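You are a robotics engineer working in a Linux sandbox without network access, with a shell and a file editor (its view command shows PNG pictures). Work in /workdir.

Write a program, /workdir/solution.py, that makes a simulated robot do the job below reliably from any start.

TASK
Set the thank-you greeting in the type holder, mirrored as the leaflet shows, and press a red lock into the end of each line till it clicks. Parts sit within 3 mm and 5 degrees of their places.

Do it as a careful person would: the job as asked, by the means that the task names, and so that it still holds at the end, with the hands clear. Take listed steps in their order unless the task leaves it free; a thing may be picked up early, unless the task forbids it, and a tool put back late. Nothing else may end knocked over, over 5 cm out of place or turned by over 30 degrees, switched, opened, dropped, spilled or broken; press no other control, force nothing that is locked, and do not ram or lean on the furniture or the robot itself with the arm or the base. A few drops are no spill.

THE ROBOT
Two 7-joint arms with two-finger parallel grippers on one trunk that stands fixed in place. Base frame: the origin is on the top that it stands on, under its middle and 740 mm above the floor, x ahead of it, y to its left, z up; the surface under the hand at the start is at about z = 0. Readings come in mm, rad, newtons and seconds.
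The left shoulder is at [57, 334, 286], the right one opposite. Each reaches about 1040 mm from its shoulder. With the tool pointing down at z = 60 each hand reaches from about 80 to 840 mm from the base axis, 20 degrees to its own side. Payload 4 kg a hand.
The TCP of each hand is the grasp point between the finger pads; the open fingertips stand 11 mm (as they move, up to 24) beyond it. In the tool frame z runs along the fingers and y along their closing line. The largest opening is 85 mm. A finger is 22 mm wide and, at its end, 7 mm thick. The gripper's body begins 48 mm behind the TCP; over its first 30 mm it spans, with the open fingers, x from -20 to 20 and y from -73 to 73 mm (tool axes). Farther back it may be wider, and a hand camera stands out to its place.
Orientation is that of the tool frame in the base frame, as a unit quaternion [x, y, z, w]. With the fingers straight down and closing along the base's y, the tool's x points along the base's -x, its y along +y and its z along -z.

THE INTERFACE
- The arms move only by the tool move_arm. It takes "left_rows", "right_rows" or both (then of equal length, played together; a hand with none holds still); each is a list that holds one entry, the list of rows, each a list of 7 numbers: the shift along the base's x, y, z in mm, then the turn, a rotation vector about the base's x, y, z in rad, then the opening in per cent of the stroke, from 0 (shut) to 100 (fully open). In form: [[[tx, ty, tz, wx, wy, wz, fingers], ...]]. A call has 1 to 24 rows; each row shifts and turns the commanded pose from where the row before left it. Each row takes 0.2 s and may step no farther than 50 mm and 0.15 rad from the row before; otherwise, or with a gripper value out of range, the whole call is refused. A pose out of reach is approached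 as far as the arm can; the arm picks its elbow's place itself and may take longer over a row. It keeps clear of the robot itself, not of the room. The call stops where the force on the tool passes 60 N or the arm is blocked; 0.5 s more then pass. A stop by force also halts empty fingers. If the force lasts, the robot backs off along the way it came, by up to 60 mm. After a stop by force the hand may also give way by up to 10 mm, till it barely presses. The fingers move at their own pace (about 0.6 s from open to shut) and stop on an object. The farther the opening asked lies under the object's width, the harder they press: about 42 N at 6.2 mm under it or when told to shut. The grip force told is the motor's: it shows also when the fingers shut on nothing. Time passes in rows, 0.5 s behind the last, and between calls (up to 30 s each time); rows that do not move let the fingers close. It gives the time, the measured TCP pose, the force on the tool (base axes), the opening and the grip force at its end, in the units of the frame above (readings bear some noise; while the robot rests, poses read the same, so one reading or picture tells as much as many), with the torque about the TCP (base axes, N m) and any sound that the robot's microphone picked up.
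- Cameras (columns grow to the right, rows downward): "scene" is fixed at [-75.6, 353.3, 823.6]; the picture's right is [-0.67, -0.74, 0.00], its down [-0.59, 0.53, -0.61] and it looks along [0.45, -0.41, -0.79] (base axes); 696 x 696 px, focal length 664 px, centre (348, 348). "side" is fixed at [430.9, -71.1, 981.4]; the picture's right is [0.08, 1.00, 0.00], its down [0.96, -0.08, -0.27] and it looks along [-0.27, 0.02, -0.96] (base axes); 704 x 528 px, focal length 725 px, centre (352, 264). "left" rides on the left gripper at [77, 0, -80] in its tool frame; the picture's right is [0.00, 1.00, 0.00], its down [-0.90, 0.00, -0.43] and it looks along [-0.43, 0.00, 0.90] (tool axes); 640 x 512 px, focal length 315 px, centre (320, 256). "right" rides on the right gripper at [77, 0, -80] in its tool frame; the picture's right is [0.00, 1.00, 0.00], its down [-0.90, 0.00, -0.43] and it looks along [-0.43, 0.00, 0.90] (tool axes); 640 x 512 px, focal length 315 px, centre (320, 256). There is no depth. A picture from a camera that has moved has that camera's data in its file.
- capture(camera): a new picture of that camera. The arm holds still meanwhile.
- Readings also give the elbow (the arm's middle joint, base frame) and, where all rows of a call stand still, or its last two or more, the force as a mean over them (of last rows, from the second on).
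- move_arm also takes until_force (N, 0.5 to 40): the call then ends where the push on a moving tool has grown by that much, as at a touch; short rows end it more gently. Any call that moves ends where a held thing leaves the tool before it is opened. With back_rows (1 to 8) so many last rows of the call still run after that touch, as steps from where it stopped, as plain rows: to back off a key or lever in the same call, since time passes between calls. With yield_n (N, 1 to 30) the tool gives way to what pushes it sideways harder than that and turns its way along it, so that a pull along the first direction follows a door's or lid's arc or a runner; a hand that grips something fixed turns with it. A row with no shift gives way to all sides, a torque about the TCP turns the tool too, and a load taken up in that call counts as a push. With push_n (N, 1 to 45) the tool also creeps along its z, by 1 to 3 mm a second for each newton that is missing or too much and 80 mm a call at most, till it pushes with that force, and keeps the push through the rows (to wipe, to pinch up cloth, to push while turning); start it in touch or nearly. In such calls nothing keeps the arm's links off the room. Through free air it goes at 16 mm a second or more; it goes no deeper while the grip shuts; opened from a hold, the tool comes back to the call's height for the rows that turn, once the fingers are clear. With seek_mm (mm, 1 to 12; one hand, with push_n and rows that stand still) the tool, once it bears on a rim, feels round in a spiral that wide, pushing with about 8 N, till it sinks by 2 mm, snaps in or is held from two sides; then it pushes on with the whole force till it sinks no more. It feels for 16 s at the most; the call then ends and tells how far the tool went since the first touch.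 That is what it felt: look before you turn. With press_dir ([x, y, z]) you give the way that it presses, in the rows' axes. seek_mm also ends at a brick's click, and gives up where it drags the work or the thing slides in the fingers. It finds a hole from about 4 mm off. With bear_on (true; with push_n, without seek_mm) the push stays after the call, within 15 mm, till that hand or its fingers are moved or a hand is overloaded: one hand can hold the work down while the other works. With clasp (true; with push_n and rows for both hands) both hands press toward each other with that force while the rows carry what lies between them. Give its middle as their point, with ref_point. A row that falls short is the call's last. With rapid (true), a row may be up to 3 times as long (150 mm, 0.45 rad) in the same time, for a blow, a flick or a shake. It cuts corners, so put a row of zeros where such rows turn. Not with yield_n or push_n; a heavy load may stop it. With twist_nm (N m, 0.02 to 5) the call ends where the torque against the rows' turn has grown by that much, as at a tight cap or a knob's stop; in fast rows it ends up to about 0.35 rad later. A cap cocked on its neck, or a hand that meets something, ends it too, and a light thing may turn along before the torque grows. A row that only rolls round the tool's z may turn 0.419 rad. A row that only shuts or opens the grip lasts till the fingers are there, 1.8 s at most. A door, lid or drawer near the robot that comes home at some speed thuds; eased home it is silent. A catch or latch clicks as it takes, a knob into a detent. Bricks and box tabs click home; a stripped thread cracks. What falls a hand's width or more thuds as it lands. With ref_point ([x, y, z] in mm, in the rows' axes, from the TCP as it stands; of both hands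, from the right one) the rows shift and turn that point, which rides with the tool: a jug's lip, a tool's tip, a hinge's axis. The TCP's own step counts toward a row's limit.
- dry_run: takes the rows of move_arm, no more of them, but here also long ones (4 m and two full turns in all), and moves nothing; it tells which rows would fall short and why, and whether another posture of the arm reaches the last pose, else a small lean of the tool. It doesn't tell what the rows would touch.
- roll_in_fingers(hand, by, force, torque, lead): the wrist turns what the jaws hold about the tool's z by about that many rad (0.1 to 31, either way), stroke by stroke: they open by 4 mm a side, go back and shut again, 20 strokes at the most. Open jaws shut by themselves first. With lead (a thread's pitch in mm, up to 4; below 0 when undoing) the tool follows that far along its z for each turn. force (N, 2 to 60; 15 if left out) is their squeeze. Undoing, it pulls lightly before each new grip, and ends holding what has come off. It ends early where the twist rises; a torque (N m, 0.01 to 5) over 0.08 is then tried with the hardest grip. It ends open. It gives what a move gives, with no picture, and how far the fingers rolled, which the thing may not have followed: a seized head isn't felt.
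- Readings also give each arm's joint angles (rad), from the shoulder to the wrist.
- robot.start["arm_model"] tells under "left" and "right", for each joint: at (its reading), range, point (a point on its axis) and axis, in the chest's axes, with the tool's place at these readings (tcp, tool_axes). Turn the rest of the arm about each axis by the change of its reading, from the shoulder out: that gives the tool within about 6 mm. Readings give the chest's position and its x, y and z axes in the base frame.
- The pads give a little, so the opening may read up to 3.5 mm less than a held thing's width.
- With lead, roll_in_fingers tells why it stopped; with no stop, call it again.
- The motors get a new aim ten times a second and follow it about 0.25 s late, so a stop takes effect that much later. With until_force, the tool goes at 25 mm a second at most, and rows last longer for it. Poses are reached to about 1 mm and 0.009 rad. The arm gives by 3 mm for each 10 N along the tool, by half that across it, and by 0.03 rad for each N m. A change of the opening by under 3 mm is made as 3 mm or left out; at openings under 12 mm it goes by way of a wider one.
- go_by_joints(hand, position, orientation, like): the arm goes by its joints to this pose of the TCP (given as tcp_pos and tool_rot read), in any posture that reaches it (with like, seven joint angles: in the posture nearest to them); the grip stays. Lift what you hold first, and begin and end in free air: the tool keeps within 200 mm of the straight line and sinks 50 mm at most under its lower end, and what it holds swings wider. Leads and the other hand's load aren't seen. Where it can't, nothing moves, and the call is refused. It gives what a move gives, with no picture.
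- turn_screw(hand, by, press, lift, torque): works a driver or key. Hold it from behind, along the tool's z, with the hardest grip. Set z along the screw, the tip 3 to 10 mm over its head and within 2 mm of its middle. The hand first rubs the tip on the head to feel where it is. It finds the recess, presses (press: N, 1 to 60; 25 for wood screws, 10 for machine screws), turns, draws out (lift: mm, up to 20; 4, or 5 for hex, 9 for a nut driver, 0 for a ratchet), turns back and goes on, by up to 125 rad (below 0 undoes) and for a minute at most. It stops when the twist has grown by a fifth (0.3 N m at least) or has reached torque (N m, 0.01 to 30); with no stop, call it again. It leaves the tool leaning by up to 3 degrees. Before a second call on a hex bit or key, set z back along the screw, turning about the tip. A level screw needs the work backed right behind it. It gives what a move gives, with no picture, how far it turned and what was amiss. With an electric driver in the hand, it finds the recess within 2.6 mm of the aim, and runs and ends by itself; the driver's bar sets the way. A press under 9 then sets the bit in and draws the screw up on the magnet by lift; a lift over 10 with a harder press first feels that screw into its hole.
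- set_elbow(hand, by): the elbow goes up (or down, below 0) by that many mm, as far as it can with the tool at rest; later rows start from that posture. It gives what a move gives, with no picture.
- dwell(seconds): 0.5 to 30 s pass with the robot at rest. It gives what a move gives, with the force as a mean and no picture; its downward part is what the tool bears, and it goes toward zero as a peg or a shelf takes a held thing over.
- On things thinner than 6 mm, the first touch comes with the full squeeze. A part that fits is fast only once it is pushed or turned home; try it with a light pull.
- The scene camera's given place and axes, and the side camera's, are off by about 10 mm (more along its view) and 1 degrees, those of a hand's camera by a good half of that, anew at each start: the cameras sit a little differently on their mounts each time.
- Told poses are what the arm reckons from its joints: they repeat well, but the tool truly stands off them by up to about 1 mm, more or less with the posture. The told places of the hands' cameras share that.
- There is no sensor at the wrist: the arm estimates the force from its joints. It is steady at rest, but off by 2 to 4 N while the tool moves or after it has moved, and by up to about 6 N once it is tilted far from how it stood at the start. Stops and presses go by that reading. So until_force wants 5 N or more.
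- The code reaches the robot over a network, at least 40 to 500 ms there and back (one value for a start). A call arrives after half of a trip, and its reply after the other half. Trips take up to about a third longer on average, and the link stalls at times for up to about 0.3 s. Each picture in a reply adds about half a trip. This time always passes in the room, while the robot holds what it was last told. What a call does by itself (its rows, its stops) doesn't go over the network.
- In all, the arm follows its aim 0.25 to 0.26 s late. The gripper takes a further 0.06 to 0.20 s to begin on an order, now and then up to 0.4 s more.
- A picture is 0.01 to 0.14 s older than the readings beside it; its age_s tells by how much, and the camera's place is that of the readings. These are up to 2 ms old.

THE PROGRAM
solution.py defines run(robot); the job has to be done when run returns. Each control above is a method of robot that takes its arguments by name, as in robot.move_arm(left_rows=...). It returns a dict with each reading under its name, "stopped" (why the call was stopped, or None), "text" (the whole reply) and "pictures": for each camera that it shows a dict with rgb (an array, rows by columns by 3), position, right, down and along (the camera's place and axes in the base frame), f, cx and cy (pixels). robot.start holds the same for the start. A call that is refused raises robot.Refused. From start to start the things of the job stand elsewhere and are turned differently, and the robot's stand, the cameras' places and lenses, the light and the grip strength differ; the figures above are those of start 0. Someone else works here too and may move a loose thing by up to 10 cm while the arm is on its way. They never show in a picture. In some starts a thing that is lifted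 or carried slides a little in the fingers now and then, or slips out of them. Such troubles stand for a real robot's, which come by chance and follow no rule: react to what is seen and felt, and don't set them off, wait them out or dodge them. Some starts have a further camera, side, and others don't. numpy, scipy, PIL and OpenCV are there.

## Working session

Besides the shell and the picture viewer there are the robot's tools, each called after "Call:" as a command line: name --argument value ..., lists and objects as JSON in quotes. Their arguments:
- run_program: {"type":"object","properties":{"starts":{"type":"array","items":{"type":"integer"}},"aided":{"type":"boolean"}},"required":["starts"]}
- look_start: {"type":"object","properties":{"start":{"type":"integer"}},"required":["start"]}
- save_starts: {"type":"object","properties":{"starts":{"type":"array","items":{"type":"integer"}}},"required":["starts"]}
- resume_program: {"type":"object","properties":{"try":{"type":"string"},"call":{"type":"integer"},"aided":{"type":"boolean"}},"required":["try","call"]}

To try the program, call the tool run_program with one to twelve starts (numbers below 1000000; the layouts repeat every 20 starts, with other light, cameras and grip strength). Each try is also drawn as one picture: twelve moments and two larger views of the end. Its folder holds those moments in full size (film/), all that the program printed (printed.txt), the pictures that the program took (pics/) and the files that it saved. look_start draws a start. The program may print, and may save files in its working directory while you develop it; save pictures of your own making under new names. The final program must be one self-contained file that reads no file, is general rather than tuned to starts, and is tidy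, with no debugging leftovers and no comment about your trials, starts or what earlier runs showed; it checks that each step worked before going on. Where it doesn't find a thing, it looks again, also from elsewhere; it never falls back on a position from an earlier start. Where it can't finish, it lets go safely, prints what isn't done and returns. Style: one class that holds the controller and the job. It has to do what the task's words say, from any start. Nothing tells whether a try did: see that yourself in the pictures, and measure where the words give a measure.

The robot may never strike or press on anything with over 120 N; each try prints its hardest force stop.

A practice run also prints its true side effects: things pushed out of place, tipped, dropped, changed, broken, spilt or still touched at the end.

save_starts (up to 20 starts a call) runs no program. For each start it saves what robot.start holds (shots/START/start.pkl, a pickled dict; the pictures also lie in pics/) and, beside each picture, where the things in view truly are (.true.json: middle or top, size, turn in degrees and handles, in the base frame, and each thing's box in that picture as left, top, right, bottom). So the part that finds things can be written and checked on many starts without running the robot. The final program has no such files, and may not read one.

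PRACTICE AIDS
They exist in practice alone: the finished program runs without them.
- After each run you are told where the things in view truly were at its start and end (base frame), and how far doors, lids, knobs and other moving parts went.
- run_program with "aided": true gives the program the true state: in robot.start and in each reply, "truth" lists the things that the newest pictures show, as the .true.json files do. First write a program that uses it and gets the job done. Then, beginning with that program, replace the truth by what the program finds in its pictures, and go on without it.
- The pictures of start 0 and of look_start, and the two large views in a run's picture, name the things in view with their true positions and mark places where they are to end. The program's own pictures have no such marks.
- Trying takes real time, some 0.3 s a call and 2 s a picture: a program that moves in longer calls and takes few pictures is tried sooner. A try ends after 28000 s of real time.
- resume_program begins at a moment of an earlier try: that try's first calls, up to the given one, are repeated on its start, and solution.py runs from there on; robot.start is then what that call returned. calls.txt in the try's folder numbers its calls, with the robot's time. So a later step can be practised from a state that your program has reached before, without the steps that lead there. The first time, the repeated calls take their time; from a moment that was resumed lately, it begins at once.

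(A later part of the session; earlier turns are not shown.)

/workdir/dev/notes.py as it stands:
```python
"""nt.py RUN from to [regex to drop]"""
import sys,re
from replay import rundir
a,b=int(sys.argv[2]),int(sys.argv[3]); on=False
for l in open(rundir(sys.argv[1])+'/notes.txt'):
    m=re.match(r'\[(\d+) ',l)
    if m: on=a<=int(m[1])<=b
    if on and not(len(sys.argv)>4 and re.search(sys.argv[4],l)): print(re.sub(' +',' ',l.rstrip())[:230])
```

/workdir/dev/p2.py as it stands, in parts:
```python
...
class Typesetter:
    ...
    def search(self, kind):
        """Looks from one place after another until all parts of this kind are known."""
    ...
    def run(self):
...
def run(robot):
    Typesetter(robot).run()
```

Call:
run_program --starts '[33,34,35,36,37,38,39,40,41,42,43,44]'

```text
start 33: the program ran to its end; ended at 940 s after 511 calls; force stops 0; side effects: none; picture: runs/025_start33/film.png
truly, at the start (base frame, mm): type holder middle [268.0, -14.0, 7.0], turned -88.0 degrees; letter t block middle [285.0, 272.0, 18.0], turned -90.0 degrees; letter h block middle [279.0, -282.0, 18.0], turned -7.0 degrees; letter a block middle [337.0, -292.0, 18.0], turned -90.0 degrees; letter n block middle [285.0, 148.0, 18.0], turned -90.0 degrees; letter k block middle [326.0, 279.0, 18.0], turned -75.0 degrees; heart type block middle [342.0, 140.0, 18.0], turned 44.0 degrees; letter y block middle [289.0, -152.0, 18.0], turned 146.0 degrees; letter o block middle [348.0, 207.0, 18.0], turned -159.0 degrees; letter u block middle [285.0, 210.0, 18.0], turned -90.0 degrees; heart type block middle [337.0, -230.0, 18.0], turned -90.0 degrees; wavy border stamp middle [233.0, -230.0, 18.0], turned -90.0 degrees; line lock middle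 [224.0, 360.0, 7.0], turned -108.0 degrees; line lock middle [220.0, 266.0, 13.0], turned 91.0 degrees; line lock middle [233.0, 148.0, 16.0], turned -90.0 degrees; type holder leaflet middle [535.0, 59.0, 133.0], turned -77.0 degrees
truly, at the end (base frame, mm): type holder middle [269.0, -15.0, 7.0], turned -88.0 degrees; letter t block middle [312.0, -74.0, 18.0], turned -88.0 degrees; letter h block middle [310.0, -49.0, 18.0], turned 92.0 degrees; letter a block middle [310.0, -21.0, 18.0], turned -88.0 degrees; letter n block middle [309.0, 6.0, 18.0], turned -88.0 degrees; letter k block middle [309.0, 31.0, 18.0], turned -89.0 degrees; heart type block middle [267.0, 30.0, 18.0], turned -88.0 degrees; letter y block middle [269.0, -49.0, 18.0], turned -88.0 degrees; letter o block middle [269.0, -22.0, 18.0], turned 92.0 degrees; letter u block middle [268.0, 5.0, 18.0], turned -88.0 degrees; heart type block middle [270.0, -75.0, 18.0], turned -88.0 degrees; wavy border stamp middle [227.0, -23.0, 18.0], turned -88.0 degrees; line lock middle [226.0, 49.0, 16.0], turned 91.0 degrees; line lock middle [267.0, 51.0, 16.0], turned -88.0 degrees; line lock middle [308.0, 52.0, 16.0], turned -88.0 degrees
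[208] Trying again: the O slipped out of the fingers.
[449] Trying again: the lock is not where it was seen.
[511] The greeting is set and locked.
cpu 50 s, sim 939 s, calls 512

start 34: the program ran to its end; ended at 736 s after 446 calls; force stops 0; side effects: none; picture: runs/025_start34/film.png
truly, at the start (base frame, mm): type holder middle [277.0, -65.0, 7.0], turned -96.0 degrees; letter t block middle [287.0, 225.0, 18.0], turned -91.0 degrees; letter h block middle [288.0, -277.0, 18.0], turned -89.0 degrees; letter a block middle [310.0, -340.0, 18.0], turned 164.0 degrees; letter n block middle [235.0, 189.0, 18.0], turned -43.0 degrees; letter k block middle [339.0, 224.0, 18.0], turned -91.0 degrees; heart type block middle [289.0, 110.0, 18.0], turned -80.0 degrees; letter y block middle [339.0, -214.0, 18.0], turned -89.0 degrees; letter o block middle [351.0, 179.0, 18.0], turned 102.0 degrees; letter u block middle [287.0, 163.0, 18.0], turned -91.0 degrees; heart type block middle [351.0, -289.0, 18.0], turned -42.0 degrees; wavy border stamp middle [236.0, -278.0, 18.0], turned -89.0 degrees; line lock middle [247.0, 236.0, 13.0], turned 32.0 degrees; line lock middle [244.0, 135.0, 13.0], turned -121.0 degrees; line lock middle [234.0, 101.0, 16.0], turned -91.0 degrees; type holder leaflet middle [559.0, -115.0, 133.0], turned -91.0 degrees
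truly, at the end (base frame, mm): type holder middle [278.0, -65.0, 7.0], turned -96.0 degrees; letter t block middle [312.0, -130.0, 18.0], turned -96.0 degrees; letter h block middle [315.0, -105.0, 18.0], turned -96.0 degrees; letter a block middle [318.0, -77.0, 18.0], turned -96.0 degrees; letter n block middle [321.0, -50.0, 18.0], turned -96.0 degrees; letter k block middle [323.0, -25.0, 18.0], turned -96.0 degrees; heart type block middle [271.0, -125.0, 18.0], turned -96.0 degrees; letter y block middle [274.0, -100.0, 18.0], turned -96.0 degrees; letter o block middle [277.0, -72.0, 18.0], turned 84.0 degrees; letter u block middle [280.0, -46.0, 18.0], turned -96.0 degrees; heart type block middle [282.0, -21.0, 18.0], turned -96.0 degrees; wavy border stamp middle [236.0, -69.0, 18.0], turned -96.0 degrees; line lock middle [284.0, 0.0, 16.0], turned -96.0 degrees; line lock middle [243.0, 4.0, 16.0], turned -96.0 degrees; line lock middle [325.0, -4.0, 16.0], turned -96.0 degrees
[446] The greeting is set and locked.
cpu 33 s, sim 736 s, calls 447

start 35: the program ran to its end; ended at 922 s after 430 calls; force stops 0; side effects: none; picture: runs/025_start35/film.png
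truly, at the start (base frame, mm): type holder middle [256.0, -21.0, 7.0], turned -21.0 degrees; letter t block middle [235.0, 272.0, 18.0], turned -90.0 degrees; letter h block middle [246.0, -155.0, 18.0], turned 101.0 degrees; letter a block middle [266.0, -289.0, 18.0], turned -53.0 degrees; letter n block middle [235.0, 148.0, 18.0], turned -90.0 degrees; letter k block middle [277.0, 280.0, 18.0], turned 85.0 degrees; heart type block middle [287.0, 148.0, 18.0], turned -90.0 degrees; letter y block middle [287.0, -168.0, 18.0], turned -90.0 degrees; letter o block middle [287.0, 210.0, 18.0], turned -90.0 degrees; letter u block middle [228.0, 226.0, 18.0], turned -45.0 degrees; heart type block middle [275.0, -240.0, 18.0], turned 84.0 degrees; wavy border stamp middle [183.0, -230.0, 18.0], turned -90.0 degrees; line lock middle [183.0, 272.0, 16.0], turned -90.0 degrees; line lock middle [177.0, 238.0, 13.0], turned 173.0 degrees; line lock middle [183.0, 148.0, 16.0], turned -90.0 degrees; type holder leaflet middle [485.0, -39.0, 133.0], turned -89.0 degrees
truly, at the end (base frame, mm): type holder middle [256.0, -21.0, 7.0], turned -20.0 degrees; letter t block middle [327.0, -3.0, 18.0], turned -21.0 degrees; letter h block middle [304.0, 5.0, 18.0], turned 160.0 degrees; letter a block middle [278.0, 15.0, 18.0], turned -20.0 degrees; letter n block middle [253.0, 24.0, 18.0], turned -21.0 degrees; letter k block middle [229.0, 33.0, 18.0], turned -21.0 degrees; heart type block middle [313.0, -42.0, 18.0], turned -21.0 degrees; letter y block middle [289.0, -33.0, 18.0], turned -21.0 degrees; letter o block middle [263.0, -23.0, 18.0], turned -21.0 degrees; letter u block middle [237.0, -15.0, 18.0], turned -20.0 degrees; heart type block middle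 [214.0, -5.0, 18.0], turned -20.0 degrees; wavy border stamp middle [249.0, -62.0, 18.0], turned -21.0 degrees; line lock middle [195.0, 2.0, 16.0], turned -20.0 degrees; line lock middle [181.0, -37.0, 16.0], turned -21.0 degrees; line lock middle [209.0, 40.0, 16.0], turned -20.0 degrees
[430] The greeting is set and locked.
cpu 36 s, sim 922 s, calls 431

start 36: the program ran to its end; ended at 655 s after 397 calls; force stops 0; side effects: none; picture: runs/025_start36/film.png
truly, at the start (base frame, mm): type holder middle [210.0, 55.0, 7.0], turned -174.0 degrees; letter t block middle [285.0, 322.0, 18.0], turned -90.0 degrees; letter h block middle [294.0, -173.0, 18.0], turned -91.0 degrees; letter a block middle [355.0, -247.0, 18.0], turned 180.0 degrees; letter n block middle [285.0, 198.0, 18.0], turned -90.0 degrees; letter k block middle [337.0, 322.0, 18.0], turned -90.0 degrees; heart type block middle [337.0, 198.0, 18.0], turned -90.0 degrees; letter y block middle [308.0, -91.0, 18.0], turned 54.0 degrees; letter o block middle [337.0, 260.0, 18.0], turned -90.0 degrees; letter u block middle [285.0, 260.0, 18.0], turned -90.0 degrees; heart type block middle [291.0, -232.0, 18.0], turned -148.0 degrees; wavy border stamp middle [242.0, -172.0, 18.0], turned -91.0 degrees; line lock middle [233.0, 322.0, 16.0], turned -90.0 degrees; line lock middle [227.0, 238.0, 13.0], turned 149.0 degrees; line lock middle [233.0, 198.0, 16.0], turned -90.0 degrees; type holder leaflet middle [557.0, -66.0, 133.0], turned -83.0 degrees
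truly, at the end (base frame, mm): type holder middle [210.0, 55.0, 7.0], turned -173.0 degrees; letter t block middle [155.0, 7.0, 18.0], turned -173.0 degrees; letter h block middle [180.0, 10.0, 18.0], turned 7.0 degrees; letter a block middle [207.0, 13.0, 18.0], turned -173.0 degrees; letter n block middle [234.0, 17.0, 18.0], turned -173.0 degrees; letter k block middle [259.0, 19.0, 18.0], turned -173.0 degrees; heart type block middle [150.0, 48.0, 18.0], turned -173.0 degrees; letter y block middle [176.0, 51.0, 18.0], turned -173.0 degrees; letter o block middle [203.0, 54.0, 18.0], turned -173.0 degrees; letter u block middle [230.0, 58.0, 18.0], turned -173.0 degrees; heart type block middle [255.0, 60.0, 18.0], turned -173.0 degrees; wavy border stamp middle [198.0, 96.0, 18.0], turned -174.0 degrees; line lock middle [275.0, 63.0, 16.0], turned -174.0 degrees; line lock middle [270.0, 103.0, 16.0], turned 6.0 degrees; line lock middle [280.0, 22.0, 16.0], turned -173.0 degrees
[397] The greeting is set and locked.
cpu 33 s, sim 656 s, calls 398

start 37: the program ran to its end; ended at 715 s after 408 calls; force stops 0; side effects: none; picture: runs/025_start37/film.png
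truly, at the start (base frame, mm): type holder middle [198.0, -48.0, 7.0], turned -92.0 degrees; letter t block middle [235.0, 222.0, 18.0], turned -90.0 degrees; letter h block middle [214.0, -186.0, 18.0], turned 172.0 degrees; letter a block middle [278.0, -329.0, 18.0], turned -89.0 degrees; letter n block middle [235.0, 98.0, 18.0], turned -90.0 degrees; letter k block middle [287.0, 222.0, 18.0], turned -90.0 degrees; heart type block middle [294.0, 82.0, 18.0], turned 70.0 degrees; letter y block middle [226.0, -305.0, 18.0], turned 162.0 degrees; letter o block middle [296.0, 163.0, 18.0], turned -117.0 degrees; letter u block middle [235.0, 160.0, 18.0], turned -90.0 degrees; heart type block middle [277.0, -267.0, 18.0], turned -89.0 degrees; wavy border stamp middle [173.0, -268.0, 18.0], turned -89.0 degrees; line lock middle [183.0, 222.0, 16.0], turned -90.0 degrees; line lock middle [183.0, 160.0, 16.0], turned -90.0 degrees; line lock middle [195.0, 109.0, 13.0], turned -99.0 degrees; type holder leaflet middle [488.0, -4.0, 133.0], turned -99.0 degrees
truly, at the end (base frame, mm): type holder middle [198.0, -47.0, 7.0], turned -92.0 degrees; letter t block middle [238.0, -109.0, 18.0], turned -92.0 degrees; letter h block middle [239.0, -84.0, 18.0], turned -92.0 degrees; letter a block middle [240.0, -57.0, 18.0], turned -92.0 degrees; letter n block middle [240.0, -30.0, 18.0], turned -92.0 degrees; letter k block middle [241.0, -4.0, 18.0], turned -92.0 degrees; heart type block middle [200.0, -2.0, 18.0], turned -92.0 degrees; letter y block middle [197.0, -82.0, 18.0], turned -92.0 degrees; letter o block middle [198.0, -55.0, 18.0], turned -92.0 degrees; letter u block middle [199.0, -28.0, 18.0], turned -92.0 degrees; heart type block middle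 [196.0, -108.0, 18.0], turned -92.0 degrees; wavy border stamp middle [157.0, -54.0, 18.0], turned -92.0 degrees; line lock middle [200.0, 18.0, 16.0], turned -92.0 degrees; line lock middle [241.0, 17.0, 16.0], turned -92.0 degrees; line lock middle [159.0, 19.0, 16.0], turned -92.0 degrees
[408] The greeting is set and locked.
cpu 36 s, sim 715 s, calls 409

start 38: the program ran to its end; ended at 823 s after 410 calls; force stops 0; side effects: none; picture: runs/025_start38/film.png
truly, at the start (base frame, mm): type holder middle [199.0, -50.0, 7.0], turned 172.0 degrees; letter t block middle [245.0, 239.0, 18.0], turned -93.0 degrees; letter h block middle [230.0, -319.0, 18.0], turned -165.0 degrees; letter a block middle [278.0, -283.0, 18.0], turned -49.0 degrees; letter n block middle [237.0, 97.0, 18.0], turned 159.0 degrees; letter k block middle [297.0, 236.0, 18.0], turned -93.0 degrees; heart type block middle [289.0, 112.0, 18.0], turned -93.0 degrees; letter y block middle [225.0, -194.0, 18.0], turned -171.0 degrees; letter o block middle [285.0, 153.0, 18.0], turned 86.0 degrees; letter u block middle [241.0, 177.0, 18.0], turned -93.0 degrees; heart type block middle [297.0, -232.0, 18.0], turned -178.0 degrees; wavy border stamp middle [183.0, -280.0, 18.0], turned -90.0 degrees; line lock middle [193.0, 242.0, 16.0], turned -93.0 degrees; line lock middle [189.0, 180.0, 16.0], turned -93.0 degrees; line lock middle [186.0, 118.0, 16.0], turned -93.0 degrees; type holder leaflet middle [482.0, -145.0, 133.0], turned -99.0 degrees
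truly, at the end (base frame, mm): type holder middle [198.0, -50.0, 7.0], turned 172.0 degrees; letter t block middle [133.0, -83.0, 18.0], turned 172.0 degrees; letter h block middle [158.0, -86.0, 18.0], turned 172.0 degrees; letter a block middle [185.0, -90.0, 18.0], turned 172.0 degrees; letter n block middle [212.0, -93.0, 18.0], turned 172.0 degrees; letter k block middle [237.0, -97.0, 18.0], turned 172.0 degrees; heart type block middle [139.0, -42.0, 18.0], turned 172.0 degrees; letter y block middle [164.0, -45.0, 18.0], turned 172.0 degrees; letter o block middle [191.0, -49.0, 18.0], turned -8.0 degrees; letter u block middle [218.0, -52.0, 18.0], turned 173.0 degrees; heart type block middle [243.0, -56.0, 18.0], turned 173.0 degrees; wavy border stamp middle [196.0, -8.0, 18.0], turned 172.0 degrees; line lock middle [268.0, -18.0, 16.0], turned 173.0 degrees; line lock middle [263.0, -58.0, 16.0], turned 172.0 degrees; line lock middle [258.0, -99.0, 16.0], turned 173.0 degrees
[410] The greeting is set and locked.
cpu 54 s, sim 823 s, calls 411

start 39: the program ran to its end; ended at 821 s after 450 calls; force stops 0; side effects: none; picture: runs/025_start39/film.png
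truly, at the start (base frame, mm): type holder middle [199.0, 39.0, 7.0], turned -12.0 degrees; letter t block middle [245.0, 337.0, 18.0], turned -92.0 degrees; letter h block middle [236.0, -176.0, 18.0], turned -89.0 degrees; letter a block middle [230.0, -231.0, 18.0], turned -115.0 degrees; letter n block middle [238.0, 222.0, 18.0], turned 91.0 degrees; letter k block middle [297.0, 335.0, 18.0], turned -92.0 degrees; heart type block middle [292.0, 211.0, 18.0], turned -92.0 degrees; letter y block middle [247.0, -114.0, 18.0], turned 5.0 degrees; letter o block middle [294.0, 273.0, 18.0], turned -92.0 degrees; letter u block middle [242.0, 275.0, 18.0], turned -92.0 degrees; heart type block middle [297.0, -143.0, 18.0], turned 9.0 degrees; wavy border stamp middle [184.0, -177.0, 18.0], turned -89.0 degrees; line lock middle [199.0, 348.0, 13.0], turned -119.0 degrees; line lock middle [190.0, 277.0, 16.0], turned -92.0 degrees; line lock middle [188.0, 215.0, 16.0], turned -92.0 degrees; type holder leaflet middle [488.0, -41.0, 133.0], turned -93.0 degrees
truly, at the end (base frame, mm): type holder middle [200.0, 39.0, 7.0], turned -12.0 degrees; letter t block middle [268.0, 67.0, 18.0], turned -12.0 degrees; letter h block middle [243.0, 72.0, 18.0], turned -12.0 degrees; letter a block middle [216.0, 77.0, 18.0], turned -12.0 degrees; letter n block middle [190.0, 84.0, 18.0], turned 168.0 degrees; letter k block middle [165.0, 89.0, 18.0], turned -12.0 degrees; heart type block middle [156.0, 49.0, 18.0], turned -12.0 degrees; letter y block middle [234.0, 32.0, 18.0], turned -12.0 degrees; letter o block middle [207.0, 38.0, 18.0], turned -12.0 degrees; letter u block middle [180.0, 44.0, 18.0], turned -12.0 degrees; heart type block middle [258.0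, 26.0, 18.0], turned -12.0 degrees; wavy border stamp middle [198.0, -2.0, 18.0], turned -13.0 degrees; line lock middle [127.0, 13.0, 16.0], turned 167.0 degrees; line lock middle [136.0, 53.0, 16.0], turned -13.0 degrees; line lock middle [145.0, 93.0, 16.0], turned -12.0 degrees
[450] The greeting is set and locked.
cpu 36 s, sim 821 s, calls 451

start 40: the program ran to its end; ended at 653 s after 398 calls; force stops 0; side effects: none; picture: runs/025_start40/film.png
truly, at the start (base frame, mm): type holder middle [260.0, -67.0, 7.0], turned -82.0 degrees; letter t block middle [283.0, 216.0, 18.0], turned -91.0 degrees; letter h block middle [285.0, -280.0, 18.0], turned -90.0 degrees; letter a block middle [336.0, -232.0, 18.0], turned 166.0 degrees; letter n block middle [271.0, 79.0, 18.0], turned 87.0 degrees; letter k block middle [346.0, 194.0, 18.0], turned -96.0 degrees; heart type block middle [334.0, 91.0, 18.0], turned -91.0 degrees; letter y block middle [283.0, -328.0, 18.0], turned -44.0 degrees; letter o block middle [334.0, 153.0, 18.0], turned -91.0 degrees; letter u block middle [282.0, 154.0, 18.0], turned -91.0 degrees; heart type block middle [281.0, -218.0, 18.0], turned 165.0 degrees; wavy border stamp middle [233.0, -280.0, 18.0], turned -90.0 degrees; line lock middle [231.0, 216.0, 16.0], turned -91.0 degrees; line lock middle [218.0, 175.0, 13.0], turned -172.0 degrees; line lock middle [230.0, 92.0, 16.0], turned -91.0 degrees; type holder leaflet middle [528.0, -64.0, 133.0], turned -89.0 degrees
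truly, at the end (base frame, mm): type holder middle [261.0, -66.0, 7.0], turned -82.0 degrees; letter t block middle [310.0, -121.0, 18.0], turned -82.0 degrees; letter h block middle [307.0, -96.0, 18.0], turned -82.0 degrees; letter a block middle [302.0, -69.0, 18.0], turned -82.0 degrees; letter n block middle [299.0, -42.0, 18.0], turned -82.0 degrees; letter k block middle [296.0, -17.0, 18.0], turned -82.0 degrees; heart type block middle [269.0, -126.0, 18.0], turned -82.0 degrees; letter y block middle [266.0, -101.0, 18.0], turned -82.0 degrees; letter o block middle [262.0, -74.0, 18.0], turned -82.0 degrees; letter u block middle [258.0, -47.0, 18.0], turned -82.0 degrees; heart type block middle [255.0, -22.0, 18.0], turned -82.0 degrees; wavy border stamp middle [221.0, -80.0, 18.0], turned -82.0 degrees; line lock middle [252.0, -2.0, 16.0], turned -82.0 degrees; line lock middle [211.0, -8.0, 16.0], turned -82.0 degrees; line lock middle [292.0, 4.0, 16.0], turned -82.0 degrees
[398] The greeting is set and locked.
cpu 34 s, sim 652 s, calls 399

start 41: the program ran to its end; ended at 899 s after 530 calls; force stops 0; side effects: none; picture: runs/025_start41/film.png
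truly, at the start (base frame, mm): type holder middle [236.0, -1.0, 7.0], turned -178.0 degrees; letter t block middle [235.0, 272.0, 18.0], turned -90.0 degrees; letter h block middle [238.0, -204.0, 18.0], turned -92.0 degrees; letter a block middle [276.0, -287.0, 18.0], turned -82.0 degrees; letter n block middle [239.0, 181.0, 18.0], turned -103.0 degrees; letter k block middle [287.0, 272.0, 18.0], turned -90.0 degrees; heart type block middle [287.0, 148.0, 18.0], turned -90.0 degrees; letter y block middle [242.0, -118.0, 18.0], turned -6.0 degrees; letter o block middle [291.0, 222.0, 18.0], turned 23.0 degrees; letter u block middle [188.0, 188.0, 18.0], turned -113.0 degrees; heart type block middle [290.0, -205.0, 18.0], turned -92.0 degrees; wavy border stamp middle [186.0, -202.0, 18.0], turned -92.0 degrees; line lock middle [291.0, 329.0, 7.0], turned -89.0 degrees; line lock middle [191.0, 238.0, 13.0], turned 144.0 degrees; line lock middle [141.0, 95.0, 7.0], turned 47.0 degrees; type holder leaflet middle [465.0, -28.0, 133.0], turned -93.0 degrees
truly, at the end (base frame, mm): type holder middle [236.0, -1.0, 7.0], turned -178.0 degrees; letter t block middle [177.0, -45.0, 18.0], turned -178.0 degrees; letter h block middle [202.0, -43.0, 18.0], turned -178.0 degrees; letter a block middle [229.0, -42.0, 18.0], turned -178.0 degrees; letter n block middle [256.0, -42.0, 18.0], turned -178.0 degrees; letter k block middle [281.0, -41.0, 18.0], turned -178.0 degrees; heart type block middle [175.0, -4.0, 18.0], turned -178.0 degrees; letter y block middle [201.0, -3.0, 18.0], turned -178.0 degrees; letter o block middle [228.0, -1.0, 18.0], turned 2.0 degrees; letter u block middle [255.0, -1.0, 18.0], turned -178.0 degrees; heart type block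 middle [280.0, 1.0, 18.0], turned -178.0 degrees; wavy border stamp middle [227.0, 39.0, 18.0], turned -178.0 degrees; line lock middle [299.0, 42.0, 16.0], turned 3.0 degrees; line lock middle [302.0, -40.0, 16.0], turned 1.0 degrees; line lock middle [301.0, 1.0, 16.0], turned 2.0 degrees
[530] The greeting is set and locked.
cpu 45 s, sim 899 s, calls 531

start 42: the program ran to its end; ended at 1356 s after 682 calls; force stops 0; side effects: none; picture: runs/025_start42/film.png
truly, at the start (base frame, mm): type holder middle [222.0, -42.0, 7.0], turned 2.0 degrees; letter t block middle [287.0, 212.0, 18.0], turned -102.0 degrees; letter h block middle [279.0, -207.0, 18.0], turned -7.0 degrees; letter a block middle [335.0, -330.0, 18.0], turned 81.0 degrees; letter n block middle [242.0, 117.0, 18.0], turned 115.0 degrees; letter k block middle [224.0, 163.0, 18.0], turned 80.0 degrees; heart type block middle [294.0, 81.0, 18.0], turned 25.0 degrees; letter y block middle [283.0, -275.0, 18.0], turned 116.0 degrees; letter o block middle [337.0, 160.0, 18.0], turned -90.0 degrees; letter u block middle [339.0, 98.0, 18.0], turned -94.0 degrees; heart type block middle [337.0, -280.0, 18.0], turned -90.0 degrees; wavy border stamp middle [232.0, -247.0, 18.0], turned 95.0 degrees; line lock middle [250.0, 244.0, 13.0], turned -85.0 degrees; line lock middle [225.0, 203.0, 13.0], turned 79.0 degrees; line lock middle [164.0, 80.0, 7.0], turned 26.0 degrees; type holder leaflet middle [529.0, 18.0, 133.0], turned -101.0 degrees
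truly, at the end (base frame, mm): type holder middle [224.0, -42.0, 7.0], turned 3.0 degrees; letter t block middle [282.0, 2.0, 18.0], turned 3.0 degrees; letter h block middle [257.0, 1.0, 18.0], turned 3.0 degrees; letter a block middle [230.0, 0.0, 18.0], turned 3.0 degrees; letter n block middle [203.0, -2.0, 18.0], turned -177.0 degrees; letter k block middle [178.0, -2.0, 18.0], turned 3.0 degrees; heart type block middle [179.0, -44.0, 18.0], turned 2.0 degrees; letter y block middle [258.0, -41.0, 18.0], turned 2.0 degrees; letter o block middle [231.0, -41.0, 18.0], turned -178.0 degrees; letter u block middle [204.0, -43.0, 18.0], turned 2.0 degrees; heart type block middle [284.0, -40.0, 18.0], turned 3.0 degrees; wavy border stamp middle [233.0, -82.0, 18.0], turned 3.0 degrees; line lock middle [159.0, -45.0, 16.0], turned -177.0 degrees; line lock middle [157.0, -4.0, 16.0], turned -177.0 degrees; line lock middle [161.0, -86.0, 16.0], turned -177.0 degrees
[144] Trying again: the heart slipped out of the fingers.
[159] Trying again: the heart slipped out of the fingers.
[337] Trying again: the lock slipped out of the fingers.
[366] Trying again: the lock slipped out of the fingers.
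[447] Trying again: the lock slipped out of the fingers.
[609] Trying again: the lock slipped out of the fingers.
[682] The greeting is set and locked.
cpu 89 s, sim 1356 s, calls 683

start 43: the program ran to its end; ended at 830 s after 462 calls; force stops 0; side effects: none; picture: runs/025_start43/film.png
truly, at the start (base frame, mm): type holder middle [154.0, -115.0, 7.0], turned 172.0 degrees; letter t block middle [235.0, 172.0, 18.0], turned -90.0 degrees; letter h block middle [237.0, -262.0, 18.0], turned 62.0 degrees; letter a block middle [286.0, -323.0, 18.0], turned 23.0 degrees; letter n block middle [235.0, 48.0, 18.0], turned -90.0 degrees; letter k block middle [281.0, 189.0, 18.0], turned 12.0 degrees; heart type block middle [297.0, 34.0, 18.0], turned 43.0 degrees; letter y block middle [293.0, -262.0, 18.0], turned 86.0 degrees; letter o block middle [302.0, 125.0, 18.0], turned 92.0 degrees; letter u block middle [250.0, 130.0, 18.0], turned 163.0 degrees; heart type block middle [230.0, -393.0, 18.0], turned 174.0 degrees; wavy border stamp middle [178.0, -320.0, 18.0], turned -96.0 degrees; line lock middle [191.0, 184.0, 13.0], turned -16.0 degrees; line lock middle [183.0, 110.0, 16.0], turned -90.0 degrees; line lock middle [183.0, 48.0, 16.0], turned -90.0 degrees; type holder leaflet middle [470.0, -102.0, 133.0], turned -89.0 degrees
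truly, at the end (base frame, mm): type holder middle [154.0, -115.0, 7.0], turned 172.0 degrees; letter t block middle [88.0, -148.0, 18.0], turned 172.0 degrees; letter h block middle [113.0, -151.0, 18.0], turned -8.0 degrees; letter a block middle [140.0, -155.0, 18.0], turned 172.0 degrees; letter n block middle [167.0, -158.0, 18.0], turned 173.0 degrees; letter k block middle [193.0, -162.0, 18.0], turned 172.0 degrees; heart type block middle [94.0, -107.0, 18.0], turned 172.0 degrees; letter y block middle [119.0, -110.0, 18.0], turned 172.0 degrees; letter o block middle [147.0, -114.0, 18.0], turned -8.0 degrees; letter u block middle [173.0, -118.0, 18.0], turned 172.0 degrees; heart type block middle [198.0, -121.0, 18.0], turned 172.0 degrees; wavy border stamp middle [152.0, -73.0, 18.0], turned 172.0 degrees; line lock middle [224.0, -83.0, 16.0], turned -7.0 degrees; line lock middle [219.0, -123.0, 16.0], turned -8.0 degrees; line lock middle [213.0, -164.0, 16.0], turned -8.0 degrees
[462] The greeting is set and locked.
cpu 40 s, sim 830 s, calls 463

start 44: the program ran to its end; ended at 839 s after 453 calls; force stops 0; side effects: none; picture: runs/025_start44/film.png
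truly, at the start (base frame, mm): type holder middle [174.0, -86.0, 7.0], turned 9.0 degrees; letter t block middle [244.0, 244.0, 18.0], turned 171.0 degrees; letter h block middle [231.0, -263.0, 18.0], turned -177.0 degrees; letter a block middle [236.0, -325.0, 18.0], turned -30.0 degrees; letter n block middle [228.0, 77.0, 18.0], turned -87.0 degrees; letter k block middle [287.0, 222.0, 18.0], turned -90.0 degrees; heart type block middle [287.0, 98.0, 18.0], turned -90.0 degrees; letter y block middle [287.0, -218.0, 18.0], turned -90.0 degrees; letter o block middle [287.0, 160.0, 18.0], turned -90.0 degrees; letter u block middle [235.0, 160.0, 18.0], turned -90.0 degrees; heart type block middle [290.0, -264.0, 18.0], turned 77.0 degrees; wavy border stamp middle [183.0, -280.0, 18.0], turned -90.0 degrees; line lock middle [182.0, 201.0, 13.0], turned -52.0 degrees; line lock middle [183.0, 160.0, 16.0], turned -90.0 degrees; line lock middle [183.0, 98.0, 16.0], turned -90.0 degrees; type holder leaflet middle [480.0, 41.0, 133.0], turned -85.0 degrees
truly, at the end (base frame, mm): type holder middle [174.0, -86.0, 7.0], turned 9.0 degrees; letter t block middle [228.0, -36.0, 18.0], turned 9.0 degrees; letter h block middle [203.0, -40.0, 18.0], turned -171.0 degrees; letter a block middle [176.0, -44.0, 18.0], turned 9.0 degrees; letter n block middle [149.0, -48.0, 18.0], turned -171.0 degrees; letter k block middle [124.0, -52.0, 18.0], turned 9.0 degrees; heart type block middle [130.0, -94.0, 18.0], turned 9.0 degrees; letter y block middle [209.0, -80.0, 18.0], turned 9.0 degrees; letter o block middle [182.0, -85.0, 18.0], turned -171.0 degrees; letter u block middle [155.0, -90.0, 18.0], turned 9.0 degrees; heart type block middle [234.0,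 -77.0, 18.0], turned 9.0 degrees; wavy border stamp middle [189.0, -125.0, 18.0], turned 9.0 degrees; line lock middle [117.0, -137.0, 16.0], turned 9.0 degrees; line lock middle [110.0, -97.0, 16.0], turned -171.0 degrees; line lock middle [104.0, -56.0, 16.0], turned -170.0 degrees
[453] The greeting is set and locked.
cpu 38 s, sim 839 s, calls 454
```

```bash
cd /workdir; ls runs/025_start42 runs/025_start42/film | head -40; cd dev; python3 notes.py 25.42 130 682 "fingers [0-9]|last|lower|holder True|survey (left|right)$|^ +[A-Za-z]+\(|confirm|->  *[a-zA-Z]+\(.* s0" | cut -c1-200 | head -120
```

```text
runs/025_start42:
calls.txt
film
film.png
log.pkl
notes.txt
pics
printed.txt
solution.py

runs/025_start42/film:
00_0s.png
01_54s.png
02_95s.png
03_149s.png
04_217s.png
05_308s.png
06_485s.png
07_675s.png
08_884s.png
09_1036s.png
10_1211s.png
11_1356s.png
[136 284s] PLAN heart right heart (294.6 81.0 16.3 y25.9 t0.0) -> slot gripcost 0 cost 8 [0, 38, 35] [0, 25, 50]
[144 295s] STOP stopped (right hand): the held thing left the tool; the commanded pose is now the measured one
[144 295s] PRINT Trying again: the heart slipped out of the fingers.
[148 308s] survey right
[148 308s] search heart
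[151 323s] survey right
[151 323s] inspect ['T', 'H', 'A', 'N', 'K'] min 9
[151 323s] PLAN heart right heart (338.9 -279.5 16.3 y-88.7 t0.0) -> slot gripcost 0 cost 17 [0, 15, 99] [0, 25, 50]
[159 337s] STOP stopped in row 2 (right hand): the held thing left the tool; the commanded pose is now the measured one
[159 337s] PRINT Trying again: the heart slipped out of the fingers.
[164 354s] survey right
[164 354s] search heart
[166 369s] survey right
[166 369s] inspect ['T', 'H', 'A', 'N', 'K'] min 9
[166 369s] PLAN heart right heart (339.1 -278.6 16.4 y-87.3 t0.0) -> slot gripcost 0 cost 17 [0, 15, -82] [0, 25, -130]
[176 394s] held 1 heart(280.3 -39.1 53.7 y2.6 t1.7) s0.53 o0.68 l0.68 change [-0.39, 0.23, -0.36, -0.01, 2.08, -0.08]
[186 405s] PLAN Y left Y (283.2 -274.7 16.3 y116.9 t0.1) -> slot gripcost 0 cost 54 [0, 63, -7] [0, 32, 115]
[203 442s] held 1 Y(255.4 -41.3 52.4 y2.6 t2.0) s0.77 o0.81 l0.75 change [-0.78, -0.24, 1.26, -0.07, 2.08, 0.17]
[213 453s] PLAN O left O (334.9 162.0 16.3 y90.6 t0.0) -> slot gripcost 0 cost 17 [0, 20, 58] [0, 30, 112]
[223 468s] held 1 O(228.2 -42.2 54.5 y1.9 t1.5) s0.71 o0.77 l0.79 change [-1.0, 0.18, -0.48, -0.03, 1.65, 0.08]
[233 479s] PLAN U left U (337.8 99.9 16.3 y-93.1 t0.0) -> slot gripcost 0 cost 22 [0, 24, 54] [0, 29, -71]
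[242 498s] held 1 U(201.7 -43.2 54.4 y1.8 t1.2) s0.76 o0.79 l0.70 change [-0.01, -0.23, -0.41, -0.01, 0.99, 0.05]
[252 508s] PLAN heart left heart (291.2 43.1 10.3 y1.0 t0.0) -> (300.0 104.0 16.3 y-0.0 t0.0) gripcost 0 cost 0 [0, 24, -142] [0, 21, -133]
[261 522s] held 1 heart(299.6 104.5 53.4 y0.2 t2.3) s0.60 o0.77 l0.74 change [-0.64, -0.1, -0.34, 0.06, 2.45, -0.08]
[265 528s] PLAN heart left heart (300.1 104.0 16.3 y0.1 t0.0) -> slot gripcost 0 cost 13 [0, 21, 136] [0, 29, 105]
[274 551s] held 1 heart(175.3 -44.9 54.1 y2.2 t1.8) s0.60 o0.68 l0.82 change [-0.54, -0.24, -0.37, -0.0, 1.95, -0.09]
[284 562s] PLAN border left border (231.7 -247.5 16.4 y95.6 t0.0) -> slot gripcost 0 cost 18 [0, 56, 11] [0, 35, 110]
[293 581s] held 1 border(229.9 -83.7 54.9 y1.9 t0.3) s0.84 o0.84 l0.71 change [-0.09, -0.48, -0.62, -0.09, -0.01, 0.14]
[300 589s] examine lock [222. 203. 13.]
[315 625s] => lock(225.0 204.0 12.9 y82.4 t90.0) s0.65 o0.64 l1.00 | lock(225.3 203.7 12.7 y83.7 t88.0) s0.69 o0.69 l1.00 up[1, 0, 0] lean3 lock(225.4 202.7 12.5 y-96.2 t101.1) s0.63 o0.58 l0.98 up[1,
[315 625s] examine lock [246. 246. 13.]
[321 645s] => lock(250.1 245.2 12.9 y-85.2 t90.0) s0.63 o0.66 l1.00 | lock(250.4 245.0 12.7 y-83.2 t90.4) s0.72 o0.72 l1.00 up[1, 0, 0] lean1 lock(250.6 246.3 12.6 y99.4 t101.3) s0.60 o0.64 l1.00 up[-
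[321 645s] examine lock [163. 79. 7.]
[327 667s] => lock(163.9 80.6 6.5 y24.7 t90.0) s0.65 o0.67 l1.00 | lock(163.8 80.8 6.0 y25.5 t89.4) s0.71 o0.71 l1.00 up[-1, 0, 0] lean1 lock(162.8 80.5 5.7 y-153.8 t101.1) s0.54 o0.56 l1.00 up[1, 0, 
[327 667s] PLAN lock right lock (225.0 204.0 12.9 y82.4 t90.0) -> (260.0 184.0 13.0 y75.0 t90.0) gripcost 0 cost 0 [0, 48, -10] [0, 47, -6]
[336 689s] held 1 lock(260.9 183.5 50.2 y75.1 t89.2) s0.78 o0.76 l1.00 change [-0.33, 0.62, 1.28, 0.11, -0.72, -0.32]
[337 690s] STOP stopped in row 1 (right hand): the held thing left the tool; the commanded pose is now the measured one
[337 690s] PRINT Trying again: the lock slipped out of the fingers.
[341 701s] search lock
[344 718s] survey right
[344 718s] inspect ['T', 'H', 'A', 'N', 'K', 'heart', 'Y', 'O', 'U', 'heart', 'border'] min 9
[344 718s] examine lock [258. 182. 13.]
[350 736s] => lock(258.8 181.9 12.9 y69.7 t90.0) s0.69 o0.66 l1.00 | lock(258.8 181.9 12.9 y69.7 t90.0) s0.69 o0.66 l1.00 up[-1, 0, 0] lean0 lock(258.4 180.9 12.7 y-110.6 t101.6) s0.57 o0.55 l1.00 up[
[350 736s] PLAN lock left lock (258.8 181.9 12.9 y69.7 t90.0) -> (300.0 104.0 16.0 y-90.0 t0.0) gripcost 90 cost 131 [34, 39, 14] [89, -57, 29]
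[366 768s] STOP stopped (left hand): the held thing left the tool; the commanded pose is now the measured one
[366 768s] PRINT Trying again: the lock slipped out of the fingers.
[370 778s] search lock
[372 795s] survey left
[372 795s] inspect ['T', 'H', 'A', 'N', 'K', 'heart', 'Y', 'O', 'U', 'heart', 'border'] min 9
[372 795s] examine lock [295. 154. 13.]
[378 814s] => lock(295.8 154.2 13.5 y-88.9 t90.0) s0.79 o0.79 l1.00 | lock(295.8 154.2 13.5 y-88.7 t90.5) s0.83 o0.80 l1.00 up[-1, 0, 0] lean1 lock(295.7 155.4 13.5 y91.6 t100.5) s0.71 o0.73 l1.00 up[
[378 814s] PLAN lock right lock (295.8 154.2 13.5 y-88.9 t90.0) -> (300.0 164.0 16.0 y105.0 t0.0) gripcost 90 cost 150 [-10, 97, -19] [-72, -59, 4]
[402 862s] held 1 lock(300.5 165.1 74.0 y104.9 t1.2) s0.75 o0.84 l1.00 change [0.16, 0.06, 1.15, 0.04, -1.25, -0.13]
[406 868s] PLAN lock right lock (299.7 164.1 16.0 y-74.9 t0.0) -> slot gripcost 0 cost 18 [0, 48, -41] [0, 21, -108]
[419 888s] held 1 lock(157.9 -3.6 53.2 y2.0 t0.7) s0.76 o0.75 l1.00 change [-0.74, 0.74, 0.65, 0.09, -0.61, -0.03]
[436 908s] heard snap [[-0.7, 0.0, -2.8], [1.1, -5.7, 28.5]]
[438 910s] PLAN lock right lock (250.1 245.2 12.9 y-85.2 t90.0) -> (260.0 164.0 13.0 y-105.0 t90.0) gripcost 0 cost 0 [0, 55, -23] [0, 45, -7]
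[447 926s] STOP stopped (right hand): the held thing left the tool; the commanded pose is now the measured one
[447 926s] PRINT Trying again: the lock slipped out of the fingers.
[452 937s] search lock
[455 954s] survey right
[455 954s] inspect ['T', 'H', 'A', 'N', 'K', 'heart', 'Y', 'O', 'U', 'heart', 'border', 'lock'] min 9
[455 954s] examine lock [255. 245. 16.]
[461 971s] => None | lock(254.9 244.9 16.2 y-87.4 t178.8) s0.62 o0.60 l1.00 up[0, 0, -1] lean1 lock(256.0 244.8 13.7 y-88.7 t1.2) s0.36 o0.49 l1.00 up[0, 0, 1] lean1
[461 971s] survey right
[461 971s] survey right
[461 971s] survey right
[461 971s] PLAN lock right lock (255.0 245.2 16.0 y-87.0 t179.9) -> (280.0 164.0 13.0 y-135.0 t90.0) gripcost 90 cost 90 [80, 15, 74] [38, -71, 10]
[479 1011s] held 1 lock(280.6 163.7 69.5 y-134.9 t88.8) s0.79 o0.84 l1.00 change [-1.03, 0.36, 0.67, 0.05, 1.3, -0.12]
[483 1018s] PLAN lock right lock (280.6 165.1 13.0 y-135.1 t90.0) -> (300.0 184.0 16.0 y-75.0 t0.0) gripcost 90 cost 137 [8, 100, 15] [-71, -58, 6]
[508 1058s] held 1 lock(300.2 183.8 73.7 y-74.6 t1.3) s0.75 o0.87 l1.00 change [-0.8, 0.03, 0.51, 0.08, -1.29, -0.28]
[512 1064s] PLAN lock right lock (299.9 184.4 16.0 y-75.0 t0.0) -> slot gripcost 0 cost 21 [0, 51, -40] [0, 17, -111]
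[525 1086s] held 1 lock(159.1 -45.1 52.5 y2.3 t0.8) s0.58 o0.68 l1.00 change [-0.67, 0.31, 0.55, -0.07, -0.55, 0.19]
[540 1104s] heard snap [[-1.3, 0.7, -2.0], [1.0, -4.2, 17.0]]
[542 1106s] PLAN lock right lock (163.9 80.6 6.5 y24.7 t90.0) -> (260.0 104.0 13.0 y15.0 t90.0) gripcost 0 cost 0 [0, 30, 51] [0, 38, 50]
[552 1125s] held 1 lock(259.2 103.9 49.4 y15.2 t87.8) s0.60 o0.70 l1.00 change [-0.36, 0.02, 0.81, 0.05, -2.3, -0.18]
[556 1131s] PLAN lock right lock (260.1 104.0 13.0 y15.0 t90.0) -> (260.0 144.0 16.0 y90.0 t0.0) gripcost 90 cost 99 [-74, 29, -42] [-42, -73, -14]
[574 1158s] held 1 lock(260.0 144.1 73.6 y90.3 t0.9) s0.74 o0.87 l1.00 change [-0.08, 0.02, 0.65, 0.04, -1.0, -0.16]
[578 1165s] PLAN lock right lock (259.7 144.5 16.0 y89.9 t0.0) -> slot gripcost 0 cost 26 [0, 42, -23] [0, 12, 66]
[592 1188s] held 1 lock(158.2 -85.2 51.5 y3.0 t0.6) s0.69 o0.74 l1.00 change [-0.35, 0.3, 1.17, -0.01, -0.53, -0.17]
[601 1198s] PLAN lock right lock (159.0 -85.2 16.6 y2.2 t6.0) -> (260.0 104.0 16.0 y30.0 t0.0) gripcost 60 cost 82 [22, 16, -142] [0, 38, -144]
[609 1218s] STOP stopped (right hand): the held thing left the tool; the commanded pose is now the measured one
[609 1218s] PRINT Trying again: the lock slipped out of the fingers.
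[613 1223s] survey right
[613 1223s] inspect ['T', 'H', 'A', 'N', 'K', 'heart', 'Y', 'O', 'U', 'heart', 'border', 'lock', 'lock'] min 9
[613 1223s] examine lock [214. 98. 19.]
[619 1243s] => lock(215.7 98.5 19.0 y-11.8 t90.0) s0.65 o0.60 l1.00 | lock(215.6 98.8 19.4 y-9.5 t90.6) s0.61 o0.60 l1.00 up[0, -1, 0] lean1 lock(215.8 99.5 19.2 y173.8 t91.6) s0.38 o0.47 l1.00 up[0, 
[619 1243s] PLAN lock right lock (215.7 98.5 19.0 y-11.8 t90.0) -> (260.0 164.0 16.0 y15.0 t0.0) gripcost 90 cost 90 [-3, 85, -5] [-66, -61, -3]
[637 1278s] held 1 lock(260.0 164.4 77.3 y15.0 t0.4) s0.86 o0.81 l1.00 change [-1.21, -0.08, 1.09, 0.0, 0.17, -0.05]
[641 1284s] PLAN lock right lock (260.4 164.6 16.0 y14.9 t0.0) -> slot gripcost 0 cost 24 [0, 45, 54] [0, 12, 66]
[655 1306s] held 1 lock(160.3 -87.4 52.1 y2.9 t3.5) s0.63 o0.73 l1.00 change [0.82, 0.29, 0.52, 0.02, -3.45, -0.06]
[672 1326s] heard snap [[-1.1, 1.2, -2.1], [-0.9, -3.7, 34.8]]
[677 1341s] inspect ['T', 'H', 'A', 'N', 'K', 'heart', 'Y', 'O', 'U', 'heart', 'border', 'lock', 'lock', 'lock'] min 9
[682 1356s] PRINT The greeting is set and locked.
```

View /workdir/runs/025_start42/film.png

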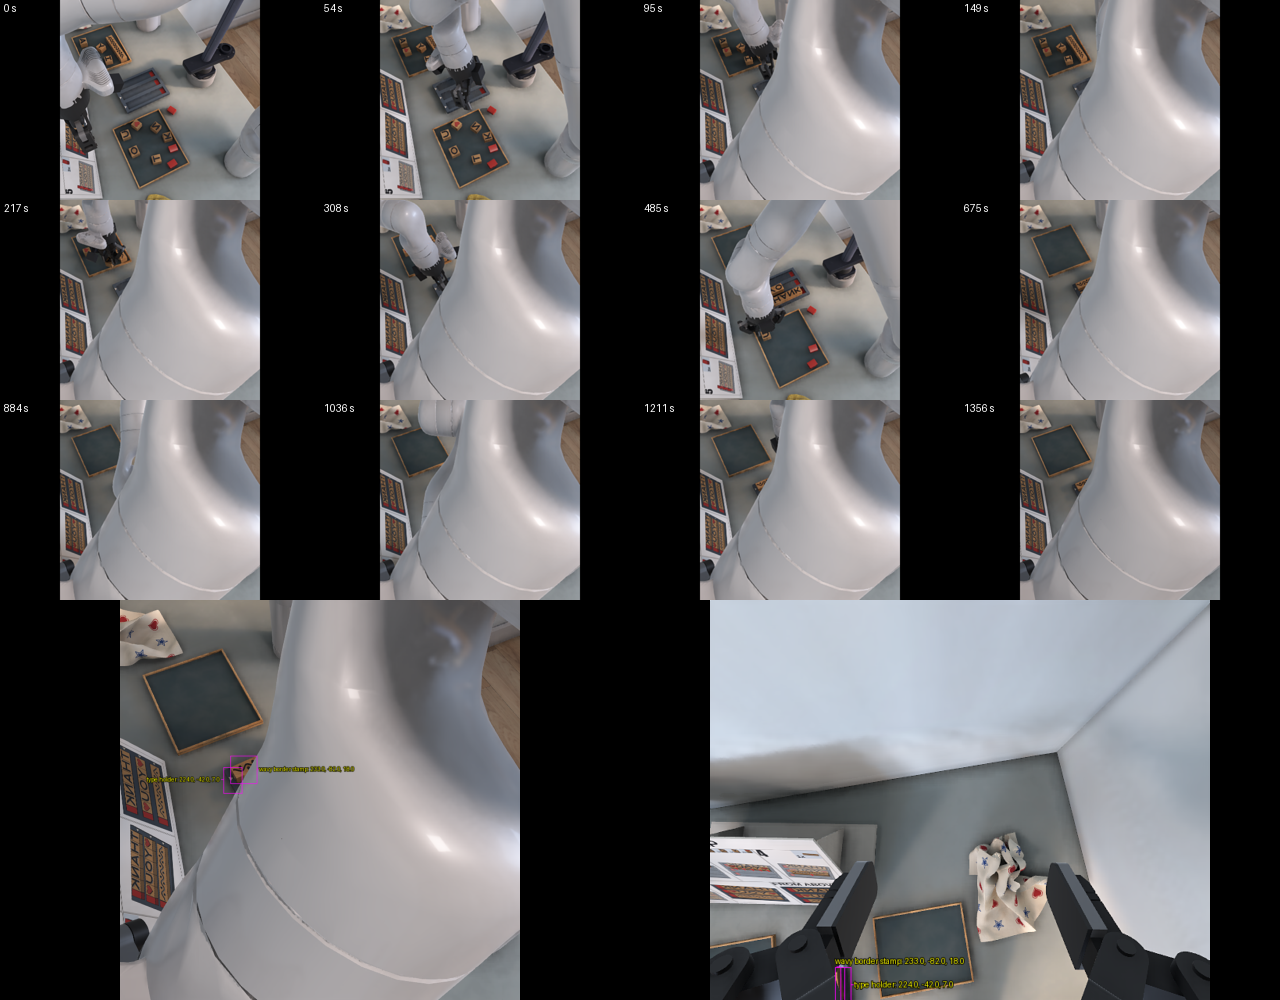

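```bash
cd /workdir/dev; cat > ends.py <<'E'
"""Contact sheet of the last hand-camera picture of each try of a run."""
import sys,glob,cv2,numpy as np,json,re
ims=[]
for d in sorted(glob.glob('/workdir/runs/%03d_start*'%int(sys.argv[1])),key=lambda d:int(d.split('start')[1])):
    f=sorted(p for p in glob.glob(d+'/pics/*.png') if re.search('left|right',p))[-1]
    im=cv2.imread(f)[::-1,::-1][130:510,130:510].copy(); cv2.putText(im,d.split('start')[1],(3,22),0,.8,(0,255,255),2); ims.append(im)
while len(ims)%4: ims.append(np.zeros_like(ims[0]))
cv2.imwrite('/workdir/pics/x.png',np.vstack([np.hstack(ims[i:i+4]) for i in range(0,len(ims),4)]))
E
python3 ends.py 25; python3 notes.py 25.42 590 603 "fingers [0-9]|last" | cut -c1-220;  python3 notes.py 25.33 440 460 "fingers [0-9]|last" | cut -c1-220
```

```text
[592 1188s] held 1 lock(158.2 -85.2 51.5 y3.0 t0.6) s0.69 o0.74 l1.00 change [-0.35, 0.3, 1.17, -0.01, -0.53, -0.17]
[592 1188s] holder True holder(222.4 -41.0 0.5 y2.9 t0.1) s0.78 o0.78 l0.00
[594 1191s] lower 0.3 xy [-0.2 -0.4]
[598 1195s] lower 0.3 xy [-0.3 -0.1] touch
[601 1198s] holder True holder(223.0 -41.1 1.1 y3.2 t0.1) s0.71 o0.71 l0.00
[601 1198s] confirm lock (159.2 -85.3 16.6 y3.1 t0.3)
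[601 1198s] -> lock(159.0 -85.2 16.6 y2.2 t6.0) s0.92 o0.89 l0.81 lock(158.1 -85.5 16.7 y3.2 t10.3) s0.59 o0.73 l0.80 H [-66.39, -40.47, 15.69, 2.0, 5.67, -1.14]
[601 1198s] PLAN lock right lock (159.0 -85.2 16.6 y2.2 t6.0) -> (260.0 104.0 16.0 y30.0 t0.0) gripcost 60 cost 82 [22, 16, -142] [0, 38, -144]
[449 805s] confirm lock (260.4 235.3 13.0 y-150.1 t90.0)
[449 805s] survey left
 lock(272.6 186.7 12.9 y-152.9 t90.0) s0.74 o0.80 l1.00
[449 805s] -> H
[449 805s] PRINT Trying again: the lock is not where it was seen.
[454 818s] holder True holder(268.4 -14.2 0.1 y-88.4 t0.2) s0.70 o0.74 l0.00
[454 818s] survey left
[454 818s] inspect ['T', 'H', 'A', 'N', 'K', 'heart', 'Y', 'O', 'U', 'heart', 'border', 'lock', 'lock'] min 9
[454 818s] examine lock [273. 187. 13.]
```

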